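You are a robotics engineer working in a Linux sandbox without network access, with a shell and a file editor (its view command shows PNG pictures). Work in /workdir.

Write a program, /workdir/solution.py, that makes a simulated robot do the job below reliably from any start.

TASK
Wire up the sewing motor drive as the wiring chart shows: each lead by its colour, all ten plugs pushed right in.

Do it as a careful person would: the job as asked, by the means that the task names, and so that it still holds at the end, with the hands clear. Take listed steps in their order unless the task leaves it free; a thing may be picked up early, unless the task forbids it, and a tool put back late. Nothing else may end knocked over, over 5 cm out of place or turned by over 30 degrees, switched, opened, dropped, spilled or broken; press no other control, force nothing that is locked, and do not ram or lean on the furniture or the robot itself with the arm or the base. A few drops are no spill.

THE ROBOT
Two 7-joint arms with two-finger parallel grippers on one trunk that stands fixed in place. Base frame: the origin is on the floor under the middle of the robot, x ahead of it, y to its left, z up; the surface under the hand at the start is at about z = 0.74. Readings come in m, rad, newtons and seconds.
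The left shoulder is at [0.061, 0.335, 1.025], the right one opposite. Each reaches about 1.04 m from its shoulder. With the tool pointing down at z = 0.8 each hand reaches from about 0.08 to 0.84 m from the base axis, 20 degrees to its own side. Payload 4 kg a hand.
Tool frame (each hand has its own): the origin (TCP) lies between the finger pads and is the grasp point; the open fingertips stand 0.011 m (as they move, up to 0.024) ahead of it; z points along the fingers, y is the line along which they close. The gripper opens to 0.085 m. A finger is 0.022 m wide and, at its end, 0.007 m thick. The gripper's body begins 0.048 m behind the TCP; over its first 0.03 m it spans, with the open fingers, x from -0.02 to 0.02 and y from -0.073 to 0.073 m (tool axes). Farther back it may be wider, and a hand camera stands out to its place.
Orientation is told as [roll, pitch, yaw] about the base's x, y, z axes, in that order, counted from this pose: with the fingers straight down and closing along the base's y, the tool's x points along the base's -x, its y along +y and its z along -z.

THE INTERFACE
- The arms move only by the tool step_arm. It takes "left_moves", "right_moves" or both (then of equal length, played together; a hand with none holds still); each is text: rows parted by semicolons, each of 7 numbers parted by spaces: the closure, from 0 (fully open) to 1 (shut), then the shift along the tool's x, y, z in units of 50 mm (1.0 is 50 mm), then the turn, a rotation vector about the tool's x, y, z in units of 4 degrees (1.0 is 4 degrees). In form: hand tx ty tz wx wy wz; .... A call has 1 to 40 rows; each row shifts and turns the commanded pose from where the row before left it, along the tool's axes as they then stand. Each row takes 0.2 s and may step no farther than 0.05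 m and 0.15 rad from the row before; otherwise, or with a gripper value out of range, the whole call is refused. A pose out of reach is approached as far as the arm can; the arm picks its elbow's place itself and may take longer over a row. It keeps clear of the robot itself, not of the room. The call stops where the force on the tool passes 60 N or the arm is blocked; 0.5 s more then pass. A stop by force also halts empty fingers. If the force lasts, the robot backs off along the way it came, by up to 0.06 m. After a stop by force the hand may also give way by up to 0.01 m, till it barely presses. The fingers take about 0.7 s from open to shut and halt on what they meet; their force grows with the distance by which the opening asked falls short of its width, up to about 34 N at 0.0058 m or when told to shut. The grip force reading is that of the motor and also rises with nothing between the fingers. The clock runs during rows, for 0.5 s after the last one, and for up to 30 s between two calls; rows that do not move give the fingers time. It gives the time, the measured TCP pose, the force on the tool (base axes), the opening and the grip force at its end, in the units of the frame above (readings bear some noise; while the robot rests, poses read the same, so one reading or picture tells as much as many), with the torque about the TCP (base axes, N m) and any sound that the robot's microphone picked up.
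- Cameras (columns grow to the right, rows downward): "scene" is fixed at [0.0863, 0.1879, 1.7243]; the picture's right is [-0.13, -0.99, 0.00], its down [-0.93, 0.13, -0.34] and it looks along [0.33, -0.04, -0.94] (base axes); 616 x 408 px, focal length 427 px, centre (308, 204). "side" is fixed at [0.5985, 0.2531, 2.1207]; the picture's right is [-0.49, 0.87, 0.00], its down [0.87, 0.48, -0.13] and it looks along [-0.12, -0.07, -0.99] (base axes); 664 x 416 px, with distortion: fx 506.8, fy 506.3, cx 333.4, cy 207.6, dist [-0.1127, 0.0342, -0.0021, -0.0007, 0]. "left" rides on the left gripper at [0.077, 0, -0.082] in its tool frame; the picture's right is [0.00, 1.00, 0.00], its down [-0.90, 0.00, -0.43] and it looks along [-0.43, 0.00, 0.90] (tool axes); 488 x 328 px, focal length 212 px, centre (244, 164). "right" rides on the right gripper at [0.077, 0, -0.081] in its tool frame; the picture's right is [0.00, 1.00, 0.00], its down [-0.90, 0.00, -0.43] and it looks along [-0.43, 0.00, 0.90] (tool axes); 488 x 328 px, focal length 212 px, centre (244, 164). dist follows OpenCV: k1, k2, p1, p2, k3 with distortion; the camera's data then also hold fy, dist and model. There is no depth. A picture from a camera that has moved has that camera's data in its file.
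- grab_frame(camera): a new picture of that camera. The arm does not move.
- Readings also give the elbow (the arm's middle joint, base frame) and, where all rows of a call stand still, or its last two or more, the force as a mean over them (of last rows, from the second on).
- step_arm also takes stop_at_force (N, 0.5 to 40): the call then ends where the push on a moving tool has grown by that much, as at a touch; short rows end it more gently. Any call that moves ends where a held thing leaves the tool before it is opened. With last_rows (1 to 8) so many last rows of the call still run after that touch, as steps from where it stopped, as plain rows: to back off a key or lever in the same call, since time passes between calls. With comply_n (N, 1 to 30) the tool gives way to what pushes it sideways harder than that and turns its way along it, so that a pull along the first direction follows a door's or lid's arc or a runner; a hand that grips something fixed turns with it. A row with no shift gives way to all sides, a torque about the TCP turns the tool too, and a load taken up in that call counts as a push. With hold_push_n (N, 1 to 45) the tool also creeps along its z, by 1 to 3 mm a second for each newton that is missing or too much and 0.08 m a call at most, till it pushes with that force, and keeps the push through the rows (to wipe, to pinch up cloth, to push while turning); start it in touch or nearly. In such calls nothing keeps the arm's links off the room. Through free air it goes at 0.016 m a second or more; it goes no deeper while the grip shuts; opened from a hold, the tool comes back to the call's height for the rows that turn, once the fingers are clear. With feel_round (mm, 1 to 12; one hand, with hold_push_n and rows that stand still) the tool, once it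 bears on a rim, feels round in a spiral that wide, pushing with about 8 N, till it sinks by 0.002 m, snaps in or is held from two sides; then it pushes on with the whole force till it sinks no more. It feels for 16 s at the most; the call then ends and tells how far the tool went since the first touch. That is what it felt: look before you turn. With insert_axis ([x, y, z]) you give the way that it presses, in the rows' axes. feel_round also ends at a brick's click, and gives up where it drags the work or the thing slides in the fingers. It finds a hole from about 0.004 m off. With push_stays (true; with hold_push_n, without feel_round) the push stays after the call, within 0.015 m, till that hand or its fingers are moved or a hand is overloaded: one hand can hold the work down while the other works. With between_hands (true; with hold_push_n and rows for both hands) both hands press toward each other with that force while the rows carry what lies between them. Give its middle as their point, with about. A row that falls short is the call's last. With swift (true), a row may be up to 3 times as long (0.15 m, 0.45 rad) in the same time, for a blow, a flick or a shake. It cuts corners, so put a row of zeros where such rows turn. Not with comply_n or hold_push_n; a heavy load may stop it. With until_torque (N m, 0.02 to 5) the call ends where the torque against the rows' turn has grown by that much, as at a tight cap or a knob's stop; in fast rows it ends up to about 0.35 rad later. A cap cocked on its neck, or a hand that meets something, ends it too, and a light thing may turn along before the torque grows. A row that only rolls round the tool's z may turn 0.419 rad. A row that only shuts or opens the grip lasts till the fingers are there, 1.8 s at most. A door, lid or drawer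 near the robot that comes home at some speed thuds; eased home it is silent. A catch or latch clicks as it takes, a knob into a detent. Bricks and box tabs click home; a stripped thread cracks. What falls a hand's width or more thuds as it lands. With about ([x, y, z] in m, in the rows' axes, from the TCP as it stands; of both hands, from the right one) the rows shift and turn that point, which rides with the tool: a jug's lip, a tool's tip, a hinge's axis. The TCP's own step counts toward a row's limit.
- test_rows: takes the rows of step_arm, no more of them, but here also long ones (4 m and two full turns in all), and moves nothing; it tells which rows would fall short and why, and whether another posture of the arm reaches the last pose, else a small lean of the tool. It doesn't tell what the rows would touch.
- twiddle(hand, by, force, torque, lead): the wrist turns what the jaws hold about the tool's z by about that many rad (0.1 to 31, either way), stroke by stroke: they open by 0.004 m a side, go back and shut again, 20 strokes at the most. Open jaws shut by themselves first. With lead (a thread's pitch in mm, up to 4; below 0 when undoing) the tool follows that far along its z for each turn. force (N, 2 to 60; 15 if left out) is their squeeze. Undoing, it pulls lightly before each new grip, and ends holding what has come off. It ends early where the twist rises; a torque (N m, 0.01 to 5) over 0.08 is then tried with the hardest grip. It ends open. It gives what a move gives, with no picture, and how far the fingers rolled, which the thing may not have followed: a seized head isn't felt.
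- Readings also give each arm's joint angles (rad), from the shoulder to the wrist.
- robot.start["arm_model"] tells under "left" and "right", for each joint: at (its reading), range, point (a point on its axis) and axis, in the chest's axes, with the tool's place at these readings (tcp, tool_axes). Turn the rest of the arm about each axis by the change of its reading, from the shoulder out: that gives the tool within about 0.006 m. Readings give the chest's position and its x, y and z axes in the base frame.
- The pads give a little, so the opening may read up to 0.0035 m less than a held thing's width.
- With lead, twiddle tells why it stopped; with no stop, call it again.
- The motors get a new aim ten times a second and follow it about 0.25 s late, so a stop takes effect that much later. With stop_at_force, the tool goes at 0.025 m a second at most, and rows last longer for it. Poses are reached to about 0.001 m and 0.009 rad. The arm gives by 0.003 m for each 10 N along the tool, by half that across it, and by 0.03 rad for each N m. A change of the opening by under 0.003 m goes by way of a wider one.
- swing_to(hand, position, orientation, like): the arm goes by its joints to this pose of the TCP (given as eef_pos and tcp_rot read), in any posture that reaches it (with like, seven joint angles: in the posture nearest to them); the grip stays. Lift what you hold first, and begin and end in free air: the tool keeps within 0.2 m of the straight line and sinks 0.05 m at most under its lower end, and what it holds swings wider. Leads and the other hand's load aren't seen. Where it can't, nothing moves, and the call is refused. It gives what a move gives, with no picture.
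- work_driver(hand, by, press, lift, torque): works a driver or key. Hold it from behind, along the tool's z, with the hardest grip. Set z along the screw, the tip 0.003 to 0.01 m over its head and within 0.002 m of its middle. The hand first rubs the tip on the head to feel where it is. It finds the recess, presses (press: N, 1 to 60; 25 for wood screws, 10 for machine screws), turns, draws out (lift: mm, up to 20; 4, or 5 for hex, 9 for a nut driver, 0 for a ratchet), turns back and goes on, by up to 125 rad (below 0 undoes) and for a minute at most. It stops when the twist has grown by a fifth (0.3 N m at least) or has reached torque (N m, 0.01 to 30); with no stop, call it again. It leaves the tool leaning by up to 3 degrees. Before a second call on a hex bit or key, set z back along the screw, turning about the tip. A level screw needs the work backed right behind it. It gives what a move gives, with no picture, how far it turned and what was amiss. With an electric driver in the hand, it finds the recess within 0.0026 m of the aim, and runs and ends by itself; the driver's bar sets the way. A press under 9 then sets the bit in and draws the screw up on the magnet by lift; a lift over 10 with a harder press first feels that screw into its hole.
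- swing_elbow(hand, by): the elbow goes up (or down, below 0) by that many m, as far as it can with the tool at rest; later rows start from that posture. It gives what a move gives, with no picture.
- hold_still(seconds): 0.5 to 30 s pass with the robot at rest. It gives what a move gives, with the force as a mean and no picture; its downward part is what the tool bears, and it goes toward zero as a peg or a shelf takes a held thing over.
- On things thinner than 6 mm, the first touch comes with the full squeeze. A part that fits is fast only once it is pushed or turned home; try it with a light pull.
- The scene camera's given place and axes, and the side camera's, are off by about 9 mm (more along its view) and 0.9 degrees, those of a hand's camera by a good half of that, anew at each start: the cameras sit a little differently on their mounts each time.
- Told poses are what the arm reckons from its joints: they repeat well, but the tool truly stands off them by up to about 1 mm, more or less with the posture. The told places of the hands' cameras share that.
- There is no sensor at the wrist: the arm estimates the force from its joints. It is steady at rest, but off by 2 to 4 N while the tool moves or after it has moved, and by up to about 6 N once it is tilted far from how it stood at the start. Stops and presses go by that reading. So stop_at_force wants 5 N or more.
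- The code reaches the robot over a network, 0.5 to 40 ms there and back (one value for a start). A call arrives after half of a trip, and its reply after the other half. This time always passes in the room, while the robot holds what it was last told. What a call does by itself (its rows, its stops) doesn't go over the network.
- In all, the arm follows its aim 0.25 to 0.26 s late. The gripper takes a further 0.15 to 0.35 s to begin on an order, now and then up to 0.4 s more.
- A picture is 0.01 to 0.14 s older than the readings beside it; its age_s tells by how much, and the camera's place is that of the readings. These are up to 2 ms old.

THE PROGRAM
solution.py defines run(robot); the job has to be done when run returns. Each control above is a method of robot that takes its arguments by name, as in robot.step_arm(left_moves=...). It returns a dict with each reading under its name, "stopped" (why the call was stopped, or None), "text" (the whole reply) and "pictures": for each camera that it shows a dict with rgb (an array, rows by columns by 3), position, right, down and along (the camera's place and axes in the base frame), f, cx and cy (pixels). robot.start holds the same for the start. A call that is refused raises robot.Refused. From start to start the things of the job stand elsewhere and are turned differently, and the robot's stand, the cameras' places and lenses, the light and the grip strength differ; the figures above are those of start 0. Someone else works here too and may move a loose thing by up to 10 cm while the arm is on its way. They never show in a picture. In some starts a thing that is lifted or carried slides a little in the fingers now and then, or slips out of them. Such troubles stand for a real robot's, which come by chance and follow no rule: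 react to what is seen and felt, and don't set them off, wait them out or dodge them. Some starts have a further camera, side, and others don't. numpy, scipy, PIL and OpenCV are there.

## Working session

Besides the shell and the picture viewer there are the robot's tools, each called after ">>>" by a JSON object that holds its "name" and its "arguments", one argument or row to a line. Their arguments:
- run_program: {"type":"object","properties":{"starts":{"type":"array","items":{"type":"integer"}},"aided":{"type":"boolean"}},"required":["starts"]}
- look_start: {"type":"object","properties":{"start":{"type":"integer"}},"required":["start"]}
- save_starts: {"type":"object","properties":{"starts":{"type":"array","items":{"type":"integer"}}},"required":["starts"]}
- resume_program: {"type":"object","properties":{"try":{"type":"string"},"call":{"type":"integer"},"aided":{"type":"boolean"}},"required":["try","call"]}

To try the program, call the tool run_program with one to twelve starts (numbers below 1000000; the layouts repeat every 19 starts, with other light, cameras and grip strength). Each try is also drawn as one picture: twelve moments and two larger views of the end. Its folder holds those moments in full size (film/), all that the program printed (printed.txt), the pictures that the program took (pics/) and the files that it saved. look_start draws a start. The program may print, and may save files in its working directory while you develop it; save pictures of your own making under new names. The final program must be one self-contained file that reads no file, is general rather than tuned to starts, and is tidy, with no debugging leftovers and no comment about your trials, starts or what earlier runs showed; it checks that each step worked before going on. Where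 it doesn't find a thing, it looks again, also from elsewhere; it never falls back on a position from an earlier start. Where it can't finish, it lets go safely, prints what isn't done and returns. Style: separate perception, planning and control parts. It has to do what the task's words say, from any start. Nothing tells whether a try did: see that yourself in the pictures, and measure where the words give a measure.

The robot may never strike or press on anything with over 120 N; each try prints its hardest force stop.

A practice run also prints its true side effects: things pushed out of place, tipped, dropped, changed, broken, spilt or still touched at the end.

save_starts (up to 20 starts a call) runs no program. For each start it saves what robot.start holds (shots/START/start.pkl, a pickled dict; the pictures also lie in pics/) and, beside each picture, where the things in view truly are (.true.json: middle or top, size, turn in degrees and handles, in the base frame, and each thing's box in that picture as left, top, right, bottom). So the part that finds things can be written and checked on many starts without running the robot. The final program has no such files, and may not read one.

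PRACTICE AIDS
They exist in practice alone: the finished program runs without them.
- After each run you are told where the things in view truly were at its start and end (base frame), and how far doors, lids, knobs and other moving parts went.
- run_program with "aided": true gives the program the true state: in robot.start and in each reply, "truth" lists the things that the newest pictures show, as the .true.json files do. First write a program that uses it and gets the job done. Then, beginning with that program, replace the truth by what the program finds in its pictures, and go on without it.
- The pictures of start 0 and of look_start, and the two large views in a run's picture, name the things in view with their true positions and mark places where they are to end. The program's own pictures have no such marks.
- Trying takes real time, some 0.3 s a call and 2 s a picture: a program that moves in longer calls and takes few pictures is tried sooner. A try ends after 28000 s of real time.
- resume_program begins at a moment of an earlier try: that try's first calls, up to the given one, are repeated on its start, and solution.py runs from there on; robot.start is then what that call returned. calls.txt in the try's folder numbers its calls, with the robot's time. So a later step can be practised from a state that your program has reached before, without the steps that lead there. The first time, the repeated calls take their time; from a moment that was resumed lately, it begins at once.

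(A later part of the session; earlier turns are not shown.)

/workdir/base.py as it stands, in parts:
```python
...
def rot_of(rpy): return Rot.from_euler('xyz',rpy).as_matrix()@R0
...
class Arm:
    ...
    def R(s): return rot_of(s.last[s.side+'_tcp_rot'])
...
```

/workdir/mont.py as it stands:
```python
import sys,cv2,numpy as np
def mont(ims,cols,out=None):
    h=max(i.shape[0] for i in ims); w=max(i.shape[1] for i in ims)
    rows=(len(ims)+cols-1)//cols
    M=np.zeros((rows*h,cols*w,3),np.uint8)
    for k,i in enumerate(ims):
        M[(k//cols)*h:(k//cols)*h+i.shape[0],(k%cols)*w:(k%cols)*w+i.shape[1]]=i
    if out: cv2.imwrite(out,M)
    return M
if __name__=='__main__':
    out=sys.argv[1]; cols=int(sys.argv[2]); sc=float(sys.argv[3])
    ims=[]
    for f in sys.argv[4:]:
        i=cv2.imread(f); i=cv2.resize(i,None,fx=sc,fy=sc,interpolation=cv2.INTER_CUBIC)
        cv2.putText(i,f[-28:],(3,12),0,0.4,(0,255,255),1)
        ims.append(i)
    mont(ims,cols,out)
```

```bash
cd /workdir; D=$(ls -d runs/* | tail -1); sed 's/np.float64//g' $D/printed.txt | grep -v pull | cut -c1-330 | sed -E 's/\[ *[-0-9. ]+\] *(heard|$|stop|the|felt|touch)/\1/'; sed 's/np.float64//g' $D/printed.txt | grep pull | sed -n '1p;2p;15p;16p'
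```

```text
3.9 r go [ 0.35 -0.4   1.05] err [ 0.3 -0.6 -0.3] [ 2.  2. -0.] F [0.5, 0.2, -0.3] w 0.0852 0.0 
14.2 l swing [0.42 0.3  1.02] err [ 0.4  0.3 -0.1] [-5. -3.  5.] F [0.7, 2.0, 1.9] w 0.0852 0.0 
TEST green 0 0 0 0 ([0.476, 0.079, 0.783], 90, 'inhand', array([-5.4, -0.1, 20. ]))
31.5 l go [0.499 0.08  0.802] err [-12.8   0.4  -1.4] [ 5. 21.  3.] F [-23.1, 5.5, 7.4] w 0.0127 33.6 heard: snap
      ([0.494, 0.08, 0.782], 90, 'inhand', array([-5.1, -0. , 19.6]))
32.6 l still [0.499 0.08  0.802] err [-12.8   0.5  -1.4] [ 5. 20.  3.] F [-22.9, 5.3, 7.0] w 0.0127 34.1 
TEST green 0 0.002 0 0 ([0.475, 0.079, 0.786], 91, 'inhand', array([-4.7, -0. , 19.4]))
42.0 l go [0.499 0.08  0.804] err [-25.2  -0.4  -0.9] [ 5. 18. -1.] F [-2.1, 1.2, 1.3] w 0.0127 34.2 stopped in row 9 (left hand): the force on the tool changed by as much as was asked; the commanded pose now lies on the row's line, as far along as the tool got stopped in row 9 (left hand): t
      ([0.48, 0.079, 0.785], 95, 'inhand', array([-3.5, -0.2, 19. ]))
43.0 l still [0.499 0.08  0.804] err [-25.4  -0.1   0.2] [ 3.  4. -2.] F [-1.8, 1.1, 0.4] w 0.0127 33.9 
TEST green 0 -0.002 0 0 ([0.475, 0.079, 0.782], 96, 'inhand', array([-4. , -0.5, 19. ]))
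53.4 l go [0.499 0.08  0.8  ] err [-11.6   0.4  -1.3] [ 0. 32. -2.] F [-20.0, 3.2, 6.4] w 0.0127 34.1 heard: snap
      ([0.493, 0.08, 0.78], 95, 'inhand', array([-3.1,  0.1, 19.4]))
54.4 l still [0.499 0.08  0.8  ] err [-11.4   0.4  -1.3] [ 0. 30. -2.] F [-20.4, 2.8, 6.0] w 0.0127 34.1 
TEST green 0.002 0 0 0 ([0.475, 0.082, 0.784], 92, 'inhand', array([-4. ,  0.2, 19.4]))
64.3 l go [0.499 0.082 0.802] err [-11.8  -1.4  -2.3] [-1. 29. -5.] F [-17.5, 0.8, -0.3] w 0.0127 34.0 heard: snap
      ([0.494, 0.08, 0.782], 91, 'inhand', array([-4.4, -0. , 18.6]))
65.3 l still [0.499 0.082 0.802] err [-11.8  -1.4  -2.3] [-1. 29. -5.] F [-17.6, 0.8, -0.3] w 0.0127 33.5 
TEST green -0.002 0 0 0 ([0.474, 0.078, 0.784], 92, 'inhand', array([-3.8, -0.1, 19.1]))
74.8 l go [0.499 0.078 0.802] err [-24.8   0.   -0.7] [-2. 12. -0.] F [-4.9, 0.6, 1.4] w 0.0127 34.4 stopped in row 9 (left hand): the force on the tool changed by as much as was asked; the commanded pose now lies on the row's line, as far along as the tool got stopped in row 9 (left hand): t
      ([0.48, 0.077, 0.784], 95, 'inhand', array([-3.1, -0.5, 18.1]))
75.8 l still [0.499 0.078 0.802] err [-25.    0.6  -0.4] [-2.  7. -2.] F [-4.6, 0.4, -0.8] w 0.0127 34.1 
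TEST green 0 0.003 0 0 ([0.473, 0.08, 0.788], 96, 'inhand', array([-3.2,  0.3, 18.3]))
85.9 l go [0.499 0.08  0.805] err [-24.   -0.2  -0.6] [7. 7. 1.] F [-1.0, -0.3, 1.0] w 0.0127 33.5 stopped in row 10 (left hand): the force on the tool changed by as much as was asked; the commanded pose now lies on the row's line, as far along as the tool got stopped in row 10 (left hand): t
      ([0.48, 0.079, 0.787], 98, 'inhand', array([-2.2, -0.4, 18.2]))
86.9 l still [0.499 0.08  0.805] err [-24.2   0.    0.6] [ 5. -1.  3.] F [-0.1, -0.3, 1.3] w 0.0127 33.6 
TEST green 0 -0.003 0 0 ([0.473, 0.08, 0.782], 98, 'inhand', array([-2.5, -0.4, 18.1]))
97.2 l go [0.499 0.08  0.799] err [-15.    0.4  -4.2] [ 2. 34.  0.] F [-23.6, 3.9, 1.7] w 0.0127 33.9 
      ([0.488, 0.08, 0.778], 100, 'inhand', array([-1.8,  0.1, 17.4]))
98.3 l still [0.499 0.08  0.799] err [-14.8   0.4  -4.2] [ 2. 34.  0.] F [-23.3, 4.0, 1.7] w 0.0127 34.0 
TEST green 0.003 0 0 0 ([0.472, 0.083, 0.784], 97, 'inhand', array([-1. , -0.2, 18.7]))
108.0 l go [0.499 0.082 0.802] err [-22.6   0.2  -0.7] [ 7. 13. -2.] F [-3.2, 0.5, 1.9] w 0.0127 34.1 stopped in row 9 (left hand): the force on the tool changed by as much as was asked; the commanded pose now lies on the row's line, as far along as the tool got stopped in row 9 (left hand): 
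      ([0.48, 0.083, 0.784], 98, 'inhand', array([-0.9,  0.2, 17.9]))
109.1 l still [0.499 0.082 0.802] err [-22.7   0.   -0.2] [ 7.  7. -2.] F [-4.1, 0.5, 0.5] w 0.0127 33.8 
TEST green -0.003 0 0 0 ([0.472, 0.077, 0.784], 99, 'inhand', array([-1.2, -0.3, 18.7]))
119.7 l go [0.499 0.076 0.802] err [-19.7   0.1  -3.2] [ 0. 25. -7.] F [-0.5, 0.5, -0.5] w 0.0127 34.0 stopped in row 11 (left hand): the force on the tool changed by as much as was asked; the commanded pose now lies on the row's line, as far along as the tool got stopped in row 11 (left hand
      ([0.481, 0.077, 0.781], 106, 'inhand', array([ 0.8,  0.4, 18.1]))
120.7 l still [0.499 0.076 0.802] err [-20.    0.2  -3.3] [ 0. 27. -7.] F [0.5, 1.1, -0.8] w 0.0127 34.2 
TEST green 0 0 6 0 ([0.47, 0.08, 0.782], 113, 'inhand', array([ 0.9,  0.1, 17.3]))
130.9 l go [0.498 0.08  0.799] err [-16.6  -0.4  -3.9] [ 7. 26. -3.] F [-0.9, 1.6, 1.6] w 0.0127 33.8 stopped in row 11 (left hand): the force on the tool changed by as much as was asked; the commanded pose now lies on the row's line, as far along as the tool got stopped in row 11 (left hand)
      ([0.483, 0.079, 0.778], 120, 'inhand', array([ 1.7, -0.2, 16.9]))
132.0 l still [0.498 0.08  0.799] err [-16.9  -0.5  -3.9] [ 7. 26. -3.] F [-0.4, 1.2, 1.3] w 0.0127 33.8 
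TEST green 0 0.004 0 1 ([0.468, 0.08, 0.789], 116, 'inhand', array([ 2. ,  0.5, 17.1]))
157.5 l feel [0.468 0.08  0.806] err [14.3 -2.   6.1] [5. 9. 3.] F [-8.1, 0.4, 2.0] w 0.0127 33.6 the left tool went since the first touch: [0.0001, -0.002, 0.0065]
      ([0.482, 0.078, 0.796], 115, 'inhand', array([ 2.3,  0.4, 16.2]))
158.5 l still [0.468 0.08  0.806] err [14.3 -2.1  6.1] [5. 9. 3.] F [-7.9, 0.1, 2.2] w 0.0127 34.0 
TEST green 0.003 -0.003 0 1 ([0.468, 0.083, 0.783], 116, 'inhand', array([ 1.8,  0.7, 16.7]))
184.1 l feel [0.468 0.082 0.799] err [14.2 -1.8  6.4] [-4. 11.  1.] F [-9.2, 1.9, 1.4] w 0.0127 33.8 the left tool went since the first touch: [0.0, -0.0015, 0.0064]
      ([0.482, 0.081, 0.789], 115, 'inhand', array([ 2.2,  0.4, 16.5]))
185.1 l still [0.468 0.082 0.799] err [14.2 -2.   6.5] [-4. 11.  1.] F [-9.7, 2.0, 1.5] w 0.0127 33.4 
TEST green 0 0 12 0 ([0.469, 0.08, 0.779], 128, 'inhand', array([ 1.8,  0.4, 16.7]))
195.2 l go [0.496 0.08  0.795] err [-11.5  -0.4  -4.4] [  2.  16. -11.] F [-18.4, 2.0, -2.7] w 0.0127 33.9 
      ([0.487, 0.079, 0.775], 136, 'inhand', array([ 3. , -0.1, 15.6]))
196.2 l still [0.496 0.08  0.795] err [-11.1  -0.4  -4.7] [  2.  16. -11.] F [-18.9, 1.9, -2.9] w 0.0127 33.9 
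TEST green 0 0 -5 0 ([0.468, 0.079, 0.79], 118, 'inhand', array([ 2.4, -0.4, 15. ]))
206.6 l go [0.501 0.08  0.805] err [-12.5  -0.6  -4.5] [ 5. 28. -5.] F [-21.0, 2.0, -1.1] w 0.0127 34.1 
      ([0.485, 0.079, 0.786], 127, 'inhand', array([ 3.9,  0. , 14.5]))
207.6 l still [0.501 0.08  0.805] err [-12.1  -0.7  -4.9] [ 7. 27. -3.] F [-20.6, 2.6, -1.7] w 0.0127 34.4 
TEST blue 0 0 0 0 ([0.479, 0.159, 0.783], 90, 'inhand', array([-4.5,  0.2, 20.2]))
236.5 l go [0.499 0.16  0.802] err [-13.7   0.6  -1.7] [-0. 14.  5.] F [-2.0, 2.4, -2.4] w 0.0127 33.9 stopped in row 10 (left hand): the force on the tool changed by as much as was asked; the commanded pose now lies on the row's line, as far along as the tool got heard: snap stopped in row 1
      ([0.492, 0.16, 0.782], 91, 'inhand', array([-3.9, -0.1, 19.2]))
237.6 l still [0.499 0.16  0.802] err [-13.9   0.6  -1.9] [-0.  6.  7.] F [-2.6, 3.5, -4.7] w 0.0127 33.9 
TEST blue 0 0.002 0 0 ([0.478, 0.16, 0.785], 91, 'inhand', array([-3.3, -0. , 19.3]))
249.0 l go [0.499 0.16  0.804] err [-13.4   0.5  -2.9] [ 0. 28. -4.] F [-22.1, 2.8, 0.6] w 0.0127 33.3 heard: snap
      ([0.492, 0.16, 0.783], 88, 'inhand', array([-3.9,  0. , 19. ]))
250.0 l still [0.499 0.16  0.804] err [-13.4   0.5  -2.9] [ 0. 28. -4.] F [-22.0, 2.7, 0.6] w 0.0127 34.2 
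TEST blue 0 -0.002 0 0 ([0.478, 0.16, 0.781], 89, 'inhand', array([-2.8,  0.2, 19.7]))
261.6 l go [0.499 0.16  0.8  ] err [-13.2   0.4  -0.2] [-4. 12.  3.] F [-4.2, -0.8, 3.2] w 0.0127 33.6 stopped in row 10 (left hand): the force on the tool changed by as much as was asked; the commanded pose now lies on the row's line, as far along as the tool got heard: snap stopped in row 1
      ([0.492, 0.16, 0.782], 91, 'inhand', array([-3.4,  0.2, 18.7]))
262.6 l still [0.499 0.16  0.8  ] err [-13.3   0.3  -0.3] [5. 6. 2.] F [-4.8, -0.5, 0.6] w 0.0127 33.6 
TEST blue 0.002 0 0 0 ([0.477, 0.161, 0.783], 92, 'inhand', array([-2.9, -0.2, 19.4]))
272.7 l go [0.499 0.162 0.802] err [-12.8  -1.4  -1.7] [-5. 27. -1.] F [-20.9, 0.2, 7.2] w 0.0127 33.5 heard: snap
      ([0.492, 0.16, 0.782], 90, 'inhand', array([-3.3, -0. , 19.1]))
273.7 l still [0.499 0.162 0.802] err [-12.8  -1.4  -1.7] [-5. 27. -1.] F [-21.1, 0.2, 7.3] w 0.0127 33.3 
TEST blue -0.002 0 0 0 ([0.477, 0.158, 0.784], 91, 'inhand', array([-2.6,  0.4, 18.9]))
284.0 l go [0.499 0.158 0.802] err [-13.1   2.3  -1.8] [2. 7. 2.] F [-3.2, 5.2, 0.5] w 0.0127 33.8 stopped in row 10 (left hand): the force on the tool changed by as much as was asked; the commanded pose now lies on the row's line, as far along as the tool got heard: snap stopped in row 10 (l
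      ([0.492, 0.16, 0.782], 90, 'inhand', array([-3.2,  0.2, 19.1]))
285.0 l still [0.499 0.158 0.802] err [-13.2   2.2  -1.8] [5. 6. 4.] F [-2.3, 7.2, -2.5] w 0.0127 33.6 
TEST blue 0 0.003 0 0 ([0.477, 0.16, 0.787], 91, 'inhand', array([-3. ,  0.3, 18.7]))
295.1 l go [0.499 0.16  0.805] err [-12.9   0.6  -4.2] [ 5. 29. -8.] F [-19.4, 2.7, 0.3] w 0.0127 34.1 heard: snap
      ([0.492, 0.16, 0.783], 88, 'inhand', array([-3.5, -0.1, 18.6]))
296.1 l still [0.499 0.16  0.805] err [-12.9   0.6  -4.2] [ 5. 29. -8.] F [-19.4, 2.6, 0.3] w 0.0127 33.9 
TEST blue 0 -0.003 0 0 ([0.478, 0.16, 0.78], 89, 'inhand', array([-3.5, -0.3, 19.6]))
307.1 l go [0.499 0.16  0.799] err [-20.2   0.4  -0.7] [0. 9. 0.] F [-1.8, 1.3, 2.3] w 0.0127 33.6 stopped in row 9 (left hand): the force on the tool changed by as much as was asked; the commanded pose now lies on the row's line, as far along as the tool got stopped in row 9 (left hand): the
      ([0.484, 0.16, 0.781], 93, 'inhand', array([-2.5,  0.1, 18.1]))
308.2 l still [0.499 0.16  0.799] err [-20.3   0.4  -0.8] [0. 2. 0.] F [-0.6, 0.7, -0.6] w 0.0127 33.6 
TEST blue 0.003 0 0 0 ([0.477, 0.163, 0.784], 93, 'inhand', array([-2.6,  0. , 19.2]))
318.3 l go [0.499 0.162 0.802] err [-12.3  -2.6  -2.5] [ 5. 28. -1.] F [-18.7, -1.8, 1.5] w 0.0127 33.6 heard: snap
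      ([0.492, 0.16, 0.782], 92, 'inhand', array([-2.9,  0. , 18.2]))
319.3 l still [0.499 0.162 0.802] err [-12.3  -2.6  -2.5] [ 5. 28. -1.] F [-18.6, -1.8, 1.0] w 0.0127 34.0 
TEST blue -0.003 0 0 0 ([0.477, 0.157, 0.784], 93, 'inhand', array([-2.6,  0.3, 18.6]))
328.8 l go [0.499 0.156 0.802] err [-21.1   0.1  -0.6] [-3. 16. -3.] F [-3.2, 1.0, -0.4] w 0.0127 33.8 stopped in row 9 (left hand): the force on the tool changed by as much as was asked; the commanded pose now lies on the row's line, as far along as the tool got stopped in row 9 (left hand):
      ([0.483, 0.157, 0.784], 94, 'inhand', array([-2.5,  0.5, 18.1]))
329.8 l still [0.499 0.156 0.802] err [-21.3   0.2  -1. ] [-5.  4. -5.] F [-4.0, 1.8, -0.5] w 0.0127 33.7 
TEST blue 0 0 6 0 ([0.476, 0.159, 0.782], 101, 'inhand', array([-2. , -0.6, 18.3]))
340.0 l go [0.498 0.16  0.799] err [-12.1   0.3  -2.3] [ 4. 28.  3.] F [-20.8, 5.1, 6.0] w 0.0127 33.5 heard: snap
      ([0.491, 0.16, 0.779], 98, 'inhand', array([-1.6,  0.1, 18.7]))
341.0 l still [0.498 0.16  0.799] err [-12.1   0.3  -2.3] [ 5. 28.  1.] F [-20.8, 5.2, 6.4] w 0.0127 33.6 
TEST blue 0 0.004 0 1 ([0.476, 0.16, 0.788], 91, 'inhand', array([-2.1,  0.4, 19. ]))
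356.4 l feel [0.472 0.16  0.806] err [16.1  0.3 -4.8] [-3. 63. -0.] F [-0.9, 0.7, 0.6] w 0.0127 33.5 stopped in row 3 (left hand): it sank and bears again, or is held from two sides; the commanded pose is now the measured one the left tool went since the first touch: [0.0102, 0.0003, -0.0042]
      ([0.492, 0.16, 0.783], 87, 'inhand', array([-2.6,  0.3, 18.8]))
357.4 l still [0.472 0.16  0.806] err [16.1  0.3 -4.8] [-3. 65. -0.] F [-0.7, 0.6, 0.5] w 0.0127 33.6 
TEST blue 0.003 -0.003 0 1 ([0.476, 0.163, 0.781], 90, 'inhand', array([-2.1, -0.5, 18.3]))
369.8 l feel [0.472 0.162 0.799] err [16.5 -2.2  1.4] [ -9.  60. -11.] F [-1.3, -0.6, 1.4] w 0.0127 33.6 stopped in row 3 (left hand): it sank and bears again, or is held from two sides; the commanded pose is now the measured one the left tool went since the first touch: [0.01, -0.0025, 0.002
      ([0.492, 0.16, 0.782], 89, 'inhand', array([-2.1, -0.1, 18.9]))
370.9 l still [0.472 0.162 0.799] err [16.5 -2.2  1.4] [ -9.  60. -11.] F [-1.0, -0.5, 1.4] w 0.0127 33.3 
TEST blue 0 0 12 0 ([0.477, 0.159, 0.779], 104, 'inhand', array([-1.6, -0.2, 18.7]))
381.1 l go [0.496 0.16  0.796] err [-16.1   0.4  -1.5] [ 4. 16. -2.] F [-2.1, 0.0, -1.2] w 0.0127 34.1 stopped in row 10 (left hand): the force on the tool changed by as much as was asked; the commanded pose now lies on the row's line, as far along as the tool got stopped in row 10 (left hand
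      ([0.488, 0.16, 0.777], 102, 'inhand', array([-1.9,  0. , 19.1]))
382.1 l still [0.496 0.16  0.796] err [-16.3   0.4  -1.7] [ 0.  7. -4.] F [-0.4, -0.4, -3.9] w 0.0127 34.3 
TEST blue 0 0 -5 0 ([0.477, 0.159, 0.787], 86, 'inhand', array([-2.4, -0.5, 18.4]))
392.5 l go [0.501 0.16  0.805] err [-12.2   0.2  -2. ] [ 7. 26.  0.] F [-19.6, 3.4, 1.2] w 0.0127 33.8 heard: snap
      ([0.491, 0.16, 0.784], 84, 'inhand', array([-1.6,  0.2, 18.7]))
393.6 l still [0.501 0.16  0.805] err [-12.1   0.2  -2.1] [ 7. 26.  0.] F [-19.5, 3.3, 1.2] w 0.0127 33.7 
     pull [(-16.5, (0.4865)), (-9.1, (0.4864)), (-3.9, (0.4863)), (2.5, (0.4862)), (8.2, (0.4845)), (0.6, (0.4748)), (0.5, (0.4705)), (1.6, (0.4666))]
     pull [(-0.4, (0.4706)), (0.0, (0.4666)), (-0.5, (0.4622)), (-1.2, (0.4587)), (0.1, (0.4546)), (-1.2, (0.4499)), (-2.4, (0.4465)), (-0.3, (0.4417))]
     pull [(3.4, (0.4853)), (8.6, (0.4829)), (0.3, (0.4736)), (0.5, (0.4699)), (-1.2, (0.4661)), (-0.7, (0.4622)), (-0.1, (0.4583)), (0.7, (0.4538))]
     pull [(-17.5, (0.4859)), (-10.3, (0.4857)), (-4.0, (0.4856)), (1.9, (0.4854)), (8.5, (0.4846)), (-0.3, (0.4746)), (-1.3, (0.4711)), (-0.3, (0.4667))]
```

```bash
cd /workdir; cat > t4.py <<'E'
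exec(open('base.py').read())
l=pickle.load(open('runs/002_start0/log.pkl','rb'))
P=[r['pictures']['left'] for s,r in l]
ims=np.array([P[i]['rgb'] for i in (0,1,2,3,4,5,8,9,10,11)]).astype(float)
m=ims.mean(0)
im=np.clip((m/255)**0.6*255*1.2,0,255).astype(np.uint8)
S=8
def crop(im,u0): return cv2.resize(im[185:300,u0:u0+115],None,fx=S,fy=S,interpolation=cv2.INTER_CUBIC)
st=pickle.load(open('shots/0/start.pkl','rb'))
for s in range(3):
  st=pickle.load(open(f'shots/{s}/start.pkl','rb'))
  for side in ('left','right'):
    p=st['pictures'][side]; R=rot_of(st[side+'_tcp_rot']); t=np.array(st[side+'_eef_pos'])
    print((p['position']-t)@R, (np.array([p['right'],p['down'],p['along']])@R).round(4).tolist())
cv2.imwrite('view/a.png',np.hstack([crop(im,70),crop(im,300)])[...,::-1])
E
python3 t4.py
```

```text
[ 0.0765  0.0008 -0.0813] [[-0.0007, 1.0, -0.0003], [-0.9028, -0.0007, -0.4301], [-0.4301, -0.0001, 0.9028]]
[ 0.07713743 -0.00037171 -0.08125386] [[0.001, 1.0, 0.0007], [-0.903, 0.0011, -0.4298], [-0.4298, -0.0003, 0.903]]
[ 0.07653765 -0.00056251 -0.08125228] [[0.0009, 1.0, -0.001], [-0.9027, 0.0003, -0.4303], [-0.4303, 0.0013, 0.9027]]
[ 0.07720145  0.0006456  -0.0814    ] [[0.0016, 1.0, 0.0001], [-0.9023, 0.0015, -0.4311], [-0.4311, 0.0006, 0.9023]]
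[ 0.0765  0.0007 -0.0813] [[-0.0014, 1.0, -0.0002], [-0.9024, -0.0014, -0.4309], [-0.4309, -0.0004, 0.9024]]
[ 0.0771 -0.0004 -0.0812] [[-0.002, 1.0, -0.001], [-0.9023, -0.0023, -0.4311], [-0.4311, 0.0, 0.9023]]
```

View /workdir/view/a.png

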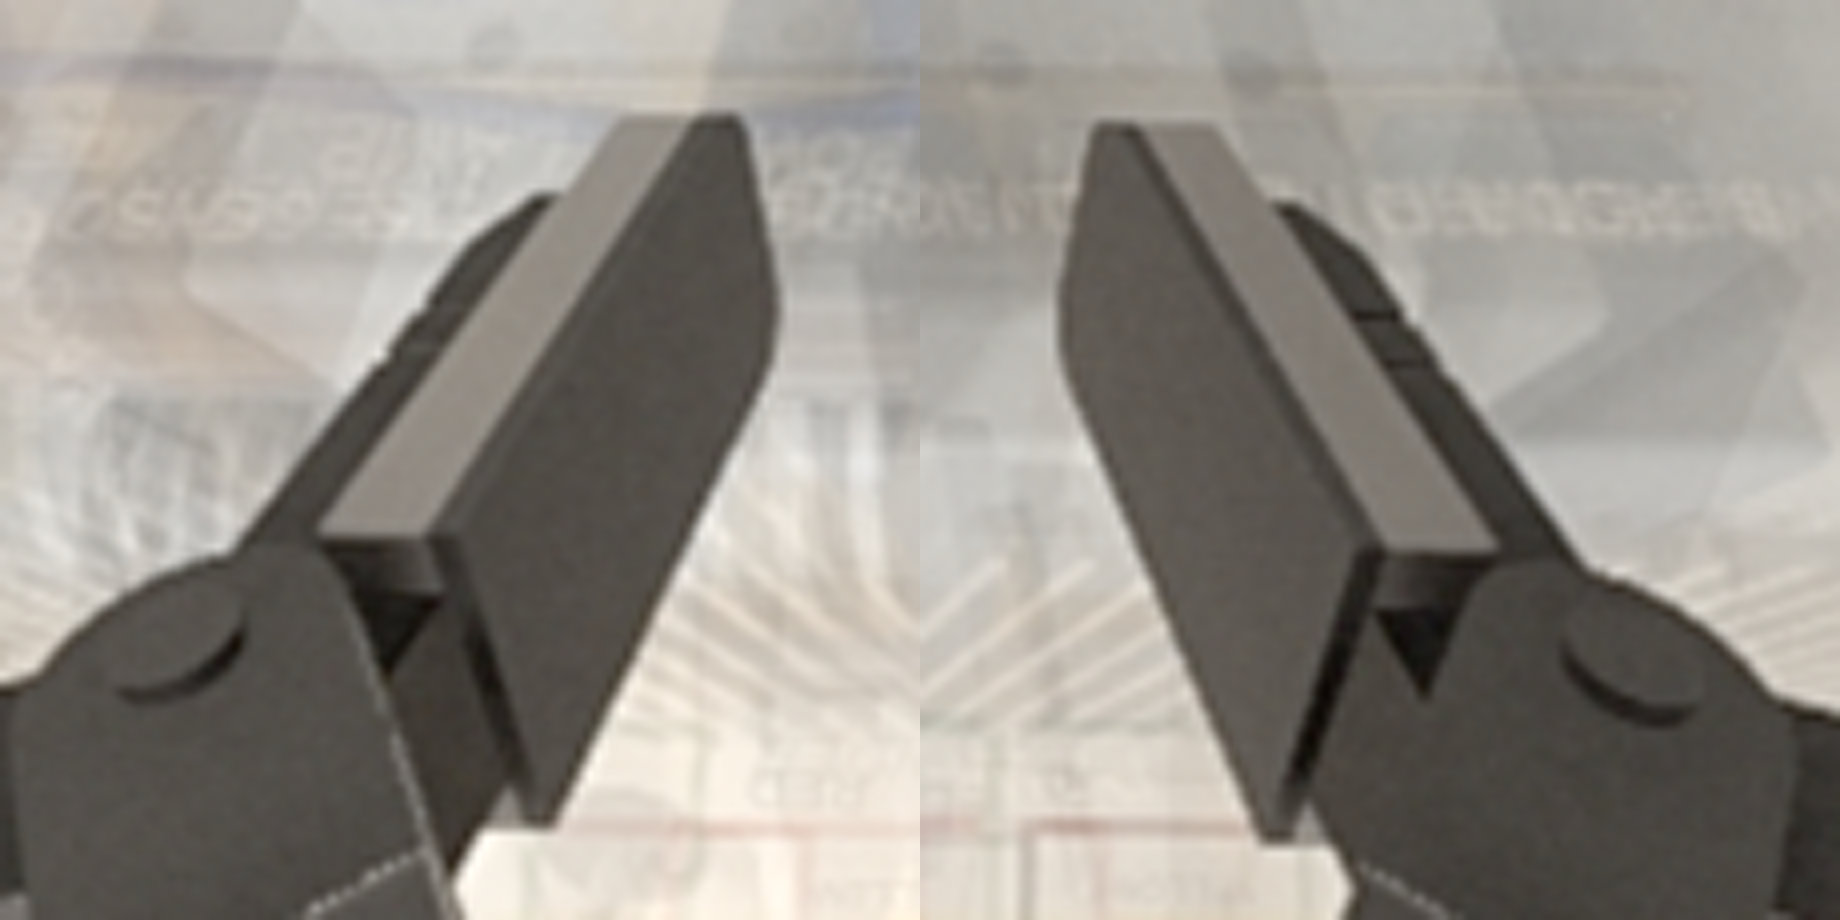

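```bash
cd /workdir; ls -la --time-style=full-iso runs/005_start0 runs/004_start0 solution.py | grep -E "solution|printed"; cat > t5.py <<'E'
exec(open('base.py').read())
np.set_printoptions(suppress=True,precision=2)
l=pickle.load(open('runs/004_start0/log.pkl','rb'))
for side,r,st in l:
    p=r['pictures'][side]; R=rot_of(st[side+'_tcp_rot']); t=np.array(st[side+'_eef_pos'])
    C=R.T@np.array([p['right'],p['down'],p['along']]).T
    N=np.array([[0,1,0],[-0.9026,0,-0.4305],[-0.4305,0,0.9026]]).T
    print((p['position']-t)@R*1000, Rot.from_matrix(C@N.T).as_rotvec()*1000,p['age_s'])
E
python3 t5.py; cat runs/004_start0/pics/007_left.json
```

```text
-rw-r--r-- 1 agent agent 8514 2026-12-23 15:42:06.645602366 +0000 solution.py
-rw-r--r-- 1 agent agent    3830 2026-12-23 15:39:16.881063930 +0000 printed.txt
-rw-r--r-- 1 agent agent    7229 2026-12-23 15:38:08.721057060 +0000 solution.py
-rw-r--r-- 1 agent agent   23890 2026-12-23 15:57:11.428374387 +0000 printed.txt
-rw-r--r-- 1 agent agent    8514 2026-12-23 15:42:34.700549003 +0000 solution.py
[ 76.36  -0.45 -81.63] [0.54 1.9  1.55] 0.114
[ 76.4   -0.32 -81.13] [-0.07  1.88 -0.16] 0.129
[ 76.4   -0.49 -81.13] [-1.04  2.06 -0.3 ] 0.111
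[ 76.21  -0.42 -81.23] [-1.17  0.57  0.19] 0.136
[ 76.71   0.84 -81.53] [ 1.39  1.73 -0.75] 0.111
[ 76.85   0.63 -80.87] [1.52 0.18 1.04] 0.126
[ 76.72   0.63 -80.9 ] [1.18 1.27 0.31] 0.128
[ 76.72   0.79 -81.09] [-0.45  0.57  0.32] 0.129
[ 76.64   0.49 -80.83] [-0.03  0.17 -0.94] 0.131
[ 76.46   0.68 -81.41] [0.61 0.76 1.08] 0.132
[ 76.56   0.68 -81.42] [0.61 0.62 1.08] 0.129
[ 76.4    0.25 -81.07] [-0.22  0.7  -0.09] 0.126
[ 76.38   0.93 -81.41] [0.9  2.18 0.43] 0.114
{"position": [0.4406, 0.2669, 0.8652], "right": [-0.9924, -0.1226, 0.0016], "down": [-0.1012, 0.8275, 0.5523], "along": [-0.0691, 0.548, -0.8336], "f": 211.5, "cx": 244.0, "cy": 164.0, "age_s": 0.114}
```

>>> {"name": "save_starts", "arguments": {
  "starts": [19,20,21,22,23,24,25,26,27,28,29,30,31,32,33,34,35,36,37,38]
}}

```text
shots/19: start.pkl, pics/000_scene.true.json, pics/000_right.true.json, pics/000_left.true.json, pics/000_side.true.json
shots/20: start.pkl, pics/000_scene.true.json, pics/000_right.true.json, pics/000_left.true.json, pics/000_side.true.json
shots/21: start.pkl, pics/000_scene.true.json, pics/000_right.true.json, pics/000_left.true.json, pics/000_side.true.json
shots/22: start.pkl, pics/000_scene.true.json, pics/000_right.true.json, pics/000_left.true.json, pics/000_side.true.json
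shots/23: start.pkl, pics/000_scene.true.json, pics/000_right.true.json, pics/000_left.true.json, pics/000_side.true.json
shots/24: start.pkl, pics/000_scene.true.json, pics/000_right.true.json, pics/000_left.true.json, pics/000_side.true.json
shots/25: start.pkl, pics/000_scene.true.json, pics/000_right.true.json, pics/000_left.true.json, pics/000_side.true.json
shots/26: start.pkl, pics/000_scene.true.json, pics/000_right.true.json, pics/000_left.true.json, pics/000_side.true.json
shots/27: start.pkl, pics/000_scene.true.json, pics/000_right.true.json, pics/000_left.true.json, pics/000_side.true.json
shots/28: start.pkl, pics/000_scene.true.json, pics/000_right.true.json, pics/000_left.true.json, pics/000_side.true.json
shots/29: start.pkl, pics/000_scene.true.json, pics/000_right.true.json, pics/000_left.true.json, pics/000_side.true.json
shots/30: start.pkl, pics/000_scene.true.json, pics/000_right.true.json, pics/000_left.true.json, pics/000_side.true.json
shots/31: start.pkl, pics/000_scene.true.json, pics/000_right.true.json, pics/000_left.true.json, pics/000_side.true.json
shots/32: start.pkl, pics/000_scene.true.json, pics/000_right.true.json, pics/000_left.true.json, pics/000_side.true.json
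shots/33: start.pkl, pics/000_scene.true.json, pics/000_right.true.json, pics/000_left.true.json, pics/000_side.true.json
shots/34: start.pkl, pics/000_scene.true.json, pics/000_right.true.json, pics/000_left.true.json, pics/000_side.true.json
shots/35: start.pkl, pics/000_scene.true.json, pics/000_right.true.json, pics/000_left.true.json, pics/000_side.true.json
shots/36: start.pkl, pics/000_scene.true.json, pics/000_right.true.json, pics/000_left.true.json, pics/000_side.true.json
shots/37: start.pkl, pics/000_scene.true.json, pics/000_right.true.json, pics/000_left.true.json, pics/000_side.true.json
shots/38: start.pkl, pics/000_scene.true.json, pics/000_right.true.json, pics/000_left.true.json, pics/000_side.true.json
```

```bash
cd /workdir; python3 -c "
import pickle
S=set()
for s in range(39):
    st=pickle.load(open(f'shots/{s}/start.pkl','rb'))
    S.add((tuple(st['pictures']),)+tuple((p['f'],p['rgb'].shape,'dist' in p) for k,p in st['pictures'].items() if k in('left','right')))
    if s in (0,19,38,1,20): print(st['left_eef_pos'],st['right_eef_pos'],st['left_joint angles'],st['right_joint angles'])
print(S)
"; python3 mont.py view/a.png 6 0.65 $(for s in $(seq 3 38); do echo shots/$s/pics/000_left.png; done)
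```

```text
[0.5126, 0.5051, 1.0214] [0.3756, -0.0183, 1.0865] [0.136, 0.524, 0.848, 1.389, -0.391, 1.4, -2.433] [0.784, 0.316, 0.007, 1.347, 0.002, 1.48, 2.361]
[0.4126, 0.201, 1.0901] [0.4465, -0.1118, 1.1098] [-0.501, 0.332, -1.164, 1.525, 0.304, 1.484, 2.473] [0.178, 0.358, -0.513, 1.262, 0.173, 1.566, 2.475]
[0.4492, 0.4372, 1.0431] [0.3763, 0.0034, 1.1221] [0.445, 0.319, 0.976, 1.614, -0.269, 1.351, -2.576] [0.845, 0.351, 0.056, 1.182, -0.019, 1.609, 2.347]
[0.4726, 0.269, 1.0224] [0.4335, -0.1518, 1.126] [-0.192, 0.323, -0.457, 1.585, 0.147, 1.271, 2.852] [-0.002, 0.297, -0.635, 1.309, 0.175, 1.59, 2.536]
[0.4975, 0.4605, 1.0566] [0.3749, -0.0294, 1.0395] [0.346, 0.471, 1.026, 1.412, -0.401, 1.48, -2.475] [0.67, 0.319, -0.126, 1.497, 0.044, 1.326, 2.34]
{(('scene', 'right', 'left', 'side'), (211.5, (328, 488, 3), False), (211.5, (328, 488, 3), False))}
```

View /workdir/view/a.png

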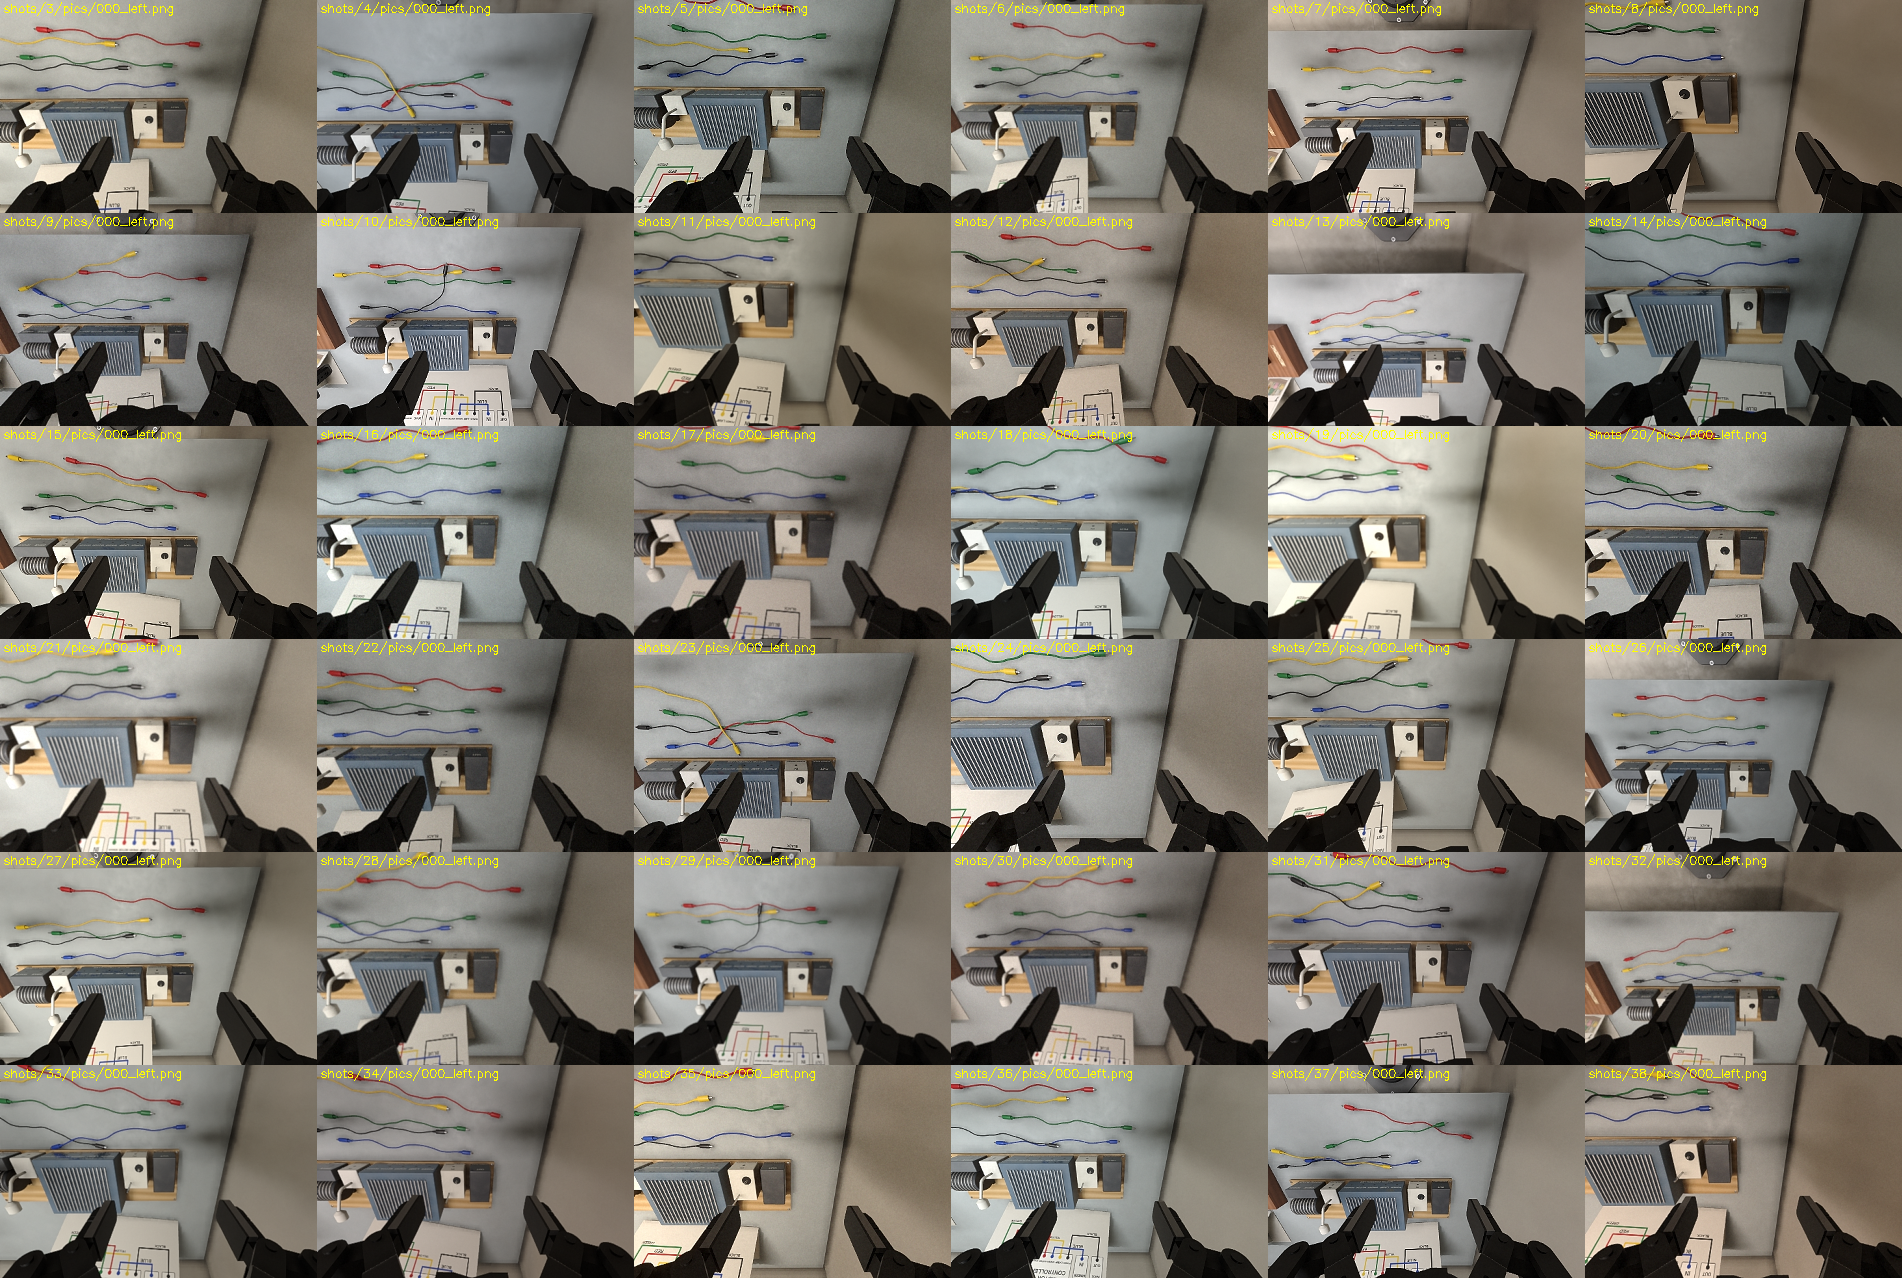

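```bash
cd /workdir; mkdir -p src; cat > src/a_head.py <<'E'
"""Wire up the sewing motor drive: ten plugs, each into the socket that the chart shows."""
from dataclasses import dataclass, field

import cv2
import numpy as np
from scipy import ndimage
from scipy.optimize import least_squares
from scipy.spatial.transform import Rotation

# The workplace and its parts (m).
TABLE_Z = 0.74
COLOURS = ("black", "blue", "yellow", "red", "green")
BODY_RADIUS = 0.0065
BODY_LENGTH = 0.024
BOOT_LENGTH = 0.012
CABLE_RADIUS = 0.002
LYING_Z = TABLE_Z + BODY_RADIUS

# The hand (m, tool frame).
OPEN_WIDTH = 0.0852
CAMERA_IN_TOOL = np.array([0.077, 0.0, -0.0813])
CAMERA_AXES = np.array([[0.0, 1.0, 0.0], [-0.9026, 0.0, -0.4305], [-0.4305, 0.0, 0.9026]]).T
FINGERS_DOWN = np.diag([-1.0, 1.0, -1.0])
UP = np.array([0.0, 0.0, 1.0])


class Trouble(Exception):
    """A step that did not work and that cannot be mended."""


# ------------------------------------------------------------------ geometry

def turn(vector):
    return Rotation.from_rotvec(vector).as_matrix()


def turn_vector(matrix):
    return Rotation.from_matrix(matrix).as_rotvec()


def heading(yaw):
    return np.array([np.cos(yaw), np.sin(yaw), 0.0])


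def wrap(angle):
    return (angle + np.pi) % (2 * np.pi) - np.pi


def attitude(yaw, tilt=0.0, lean=0.0):
    """Tool axes with the camera trailing the heading yaw; the fingers tilt ahead and lean to the left."""
    return turn([0, 0, yaw]) @ turn([lean, 0, 0]) @ turn([0, -tilt, 0]) @ FINGERS_DOWN


def at_height(point, z):
    return np.array([point[0], point[1], z])
E
cat > src/b_view.py <<'E'


# ------------------------------------------------------------------ perception: cameras

class View:
    """A picture of a hand camera. mount is that camera's shift and turn from its told place."""

    def __init__(self, picture, mount):
        self.rgb = np.asarray(picture["rgb"], np.float32)
        self.focal = np.array([picture["f"], picture.get("fy", picture["f"])])
        self.centre = np.array([picture["cx"], picture["cy"]]) - 0.5
        self.told_place = np.array(picture["position"])
        axes = np.array([picture["right"], picture["down"], picture["along"]]).T
        self.told_axes = Rotation.from_matrix(axes).as_matrix()
        self.mount = mount

    def pose(self, mount=None):
        mount = self.mount if mount is None else mount
        return self.told_place + self.told_axes @ mount[:3], self.told_axes @ turn(mount[3:])

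    def tool(self):
        """Place and axes of the tool that carried the camera."""
        axes = self.told_axes @ CAMERA_AXES.T
        return self.told_place - axes @ CAMERA_IN_TOOL, axes

    def project(self, points, mount=None):
        place, axes = self.pose(mount)
        local = (points - place) @ axes
        return local[..., :2] / np.maximum(local[..., 2:], 1e-3) * self.focal + self.centre

    def on_plane(self, pixels, point, normal):
        place, axes = self.pose()
        flat = (np.asarray(pixels, float) - self.centre) / self.focal
        rays = np.concatenate([flat, np.ones_like(flat[..., :1])], -1) @ axes.T
        return place + rays * (((point - place) @ normal) / (rays @ normal))[..., None]

    def sample(self, image, points, outside=0.0):
        """The values of an image of this view at a grid of points."""
        return lookup(image, self.project(points), outside)


def lookup(image, pixels, outside=0.0):
    pixels = np.clip(pixels, -1e4, 1e4).astype(np.float32)
    return cv2.remap(image, pixels[..., 0], pixels[..., 1], cv2.INTER_LINEAR,
                     borderMode=cv2.BORDER_CONSTANT, borderValue=(outside,) * 4)


def grid(origin, down, across, rows, columns):
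    """Points origin + row * down + column * across."""
    return origin + np.multiply.outer(rows, down)[:, None] + np.multiply.outer(columns, across)[None]


def blur(image, sigma):
    return cv2.GaussianBlur(image, (0, 0), sigma)


def disc(radius):
    return cv2.getStructuringElement(cv2.MORPH_ELLIPSE, (2 * int(radius) + 1,) * 2)
E
cat > t6.py <<'E'
import pickle
exec(open('src/a_head.py').read()); exec(open('src/b_view.py').read())
from mont import mont
def table_colour(view):
    pts=grid(np.array([0,0,TABLE_Z]),[1,0,0],[0,1,0],np.arange(0.39,0.49,0.004),np.arange(-0.2,0.4,0.004))
    v=view.sample(view.rgb,pts,-1000).reshape(-1,3); v=v[v.min(1)>=0]
    v=v[v.sum(1)>=np.percentile(v.sum(1),40)]
    return np.median(v,0)
ims=[]
for s in range(0,39,2):
    st=pickle.load(open(f'shots/{s}/start.pkl','rb'))
    v=View(st['pictures']['left'],np.zeros(6))
    pts=grid(np.array([0,0,TABLE_Z]),[1,0,0],[0,1,0],np.arange(0.75,0.4,-0.002),np.arange(0.55,-0.35,-0.002))
    f=v.sample(v.rgb/table_colour(v).astype(np.float32),pts)
    hsv=cv2.cvtColor(f,cv2.COLOR_RGB2HSV)
    m=(hsv[...,0]>18)&(hsv[...,0]<43)&(hsv[...,1]>0.38)&(hsv[...,2]>0.25)
    o=np.clip(f*170,0,255).astype(np.uint8); o[m]=(255,0,255)
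    ims.append(o[...,::-1]); print(s,table_colour(v))
mont(ims,4,'view/a.png')
E
python3 t6.py | tr '\n' ' '
```

```text
0 [169.1914  166.25    160.04297] 2 [171.14062 176.74023 178.3164 ] 4 [160.12305 165.78125 168.90137] 6 [153.09766 153.90625 148.625  ] 8 [142.625   137.      128.02832] 10 [172.70312 174.28125 174.40625] 12 [162.33398 155.47607 145.63184] 14 [129.125   137.18945 138.00195] 16 [176.2793  185.39746 185.83594] 18 [175.96484 185.03125 184.9375 ] 20 [158.27051 158.28516 154.85352] 22 [143.90625 145.07617 141.3877 ] 24 [185.08984 185.59961 183.33398] 26 [154.78125 157.65625 156.86719] 28 [154.22266 155.      151.02344] 30 [143.0127  138.70898 135.04688] 32 [166.15625 162.61523 156.72266] 34 [146.40625 142.95117 140.     ] 36 [182.15625 188.58301 187.3125 ] 38 [168.27148 158.92773 149.31738] 
```

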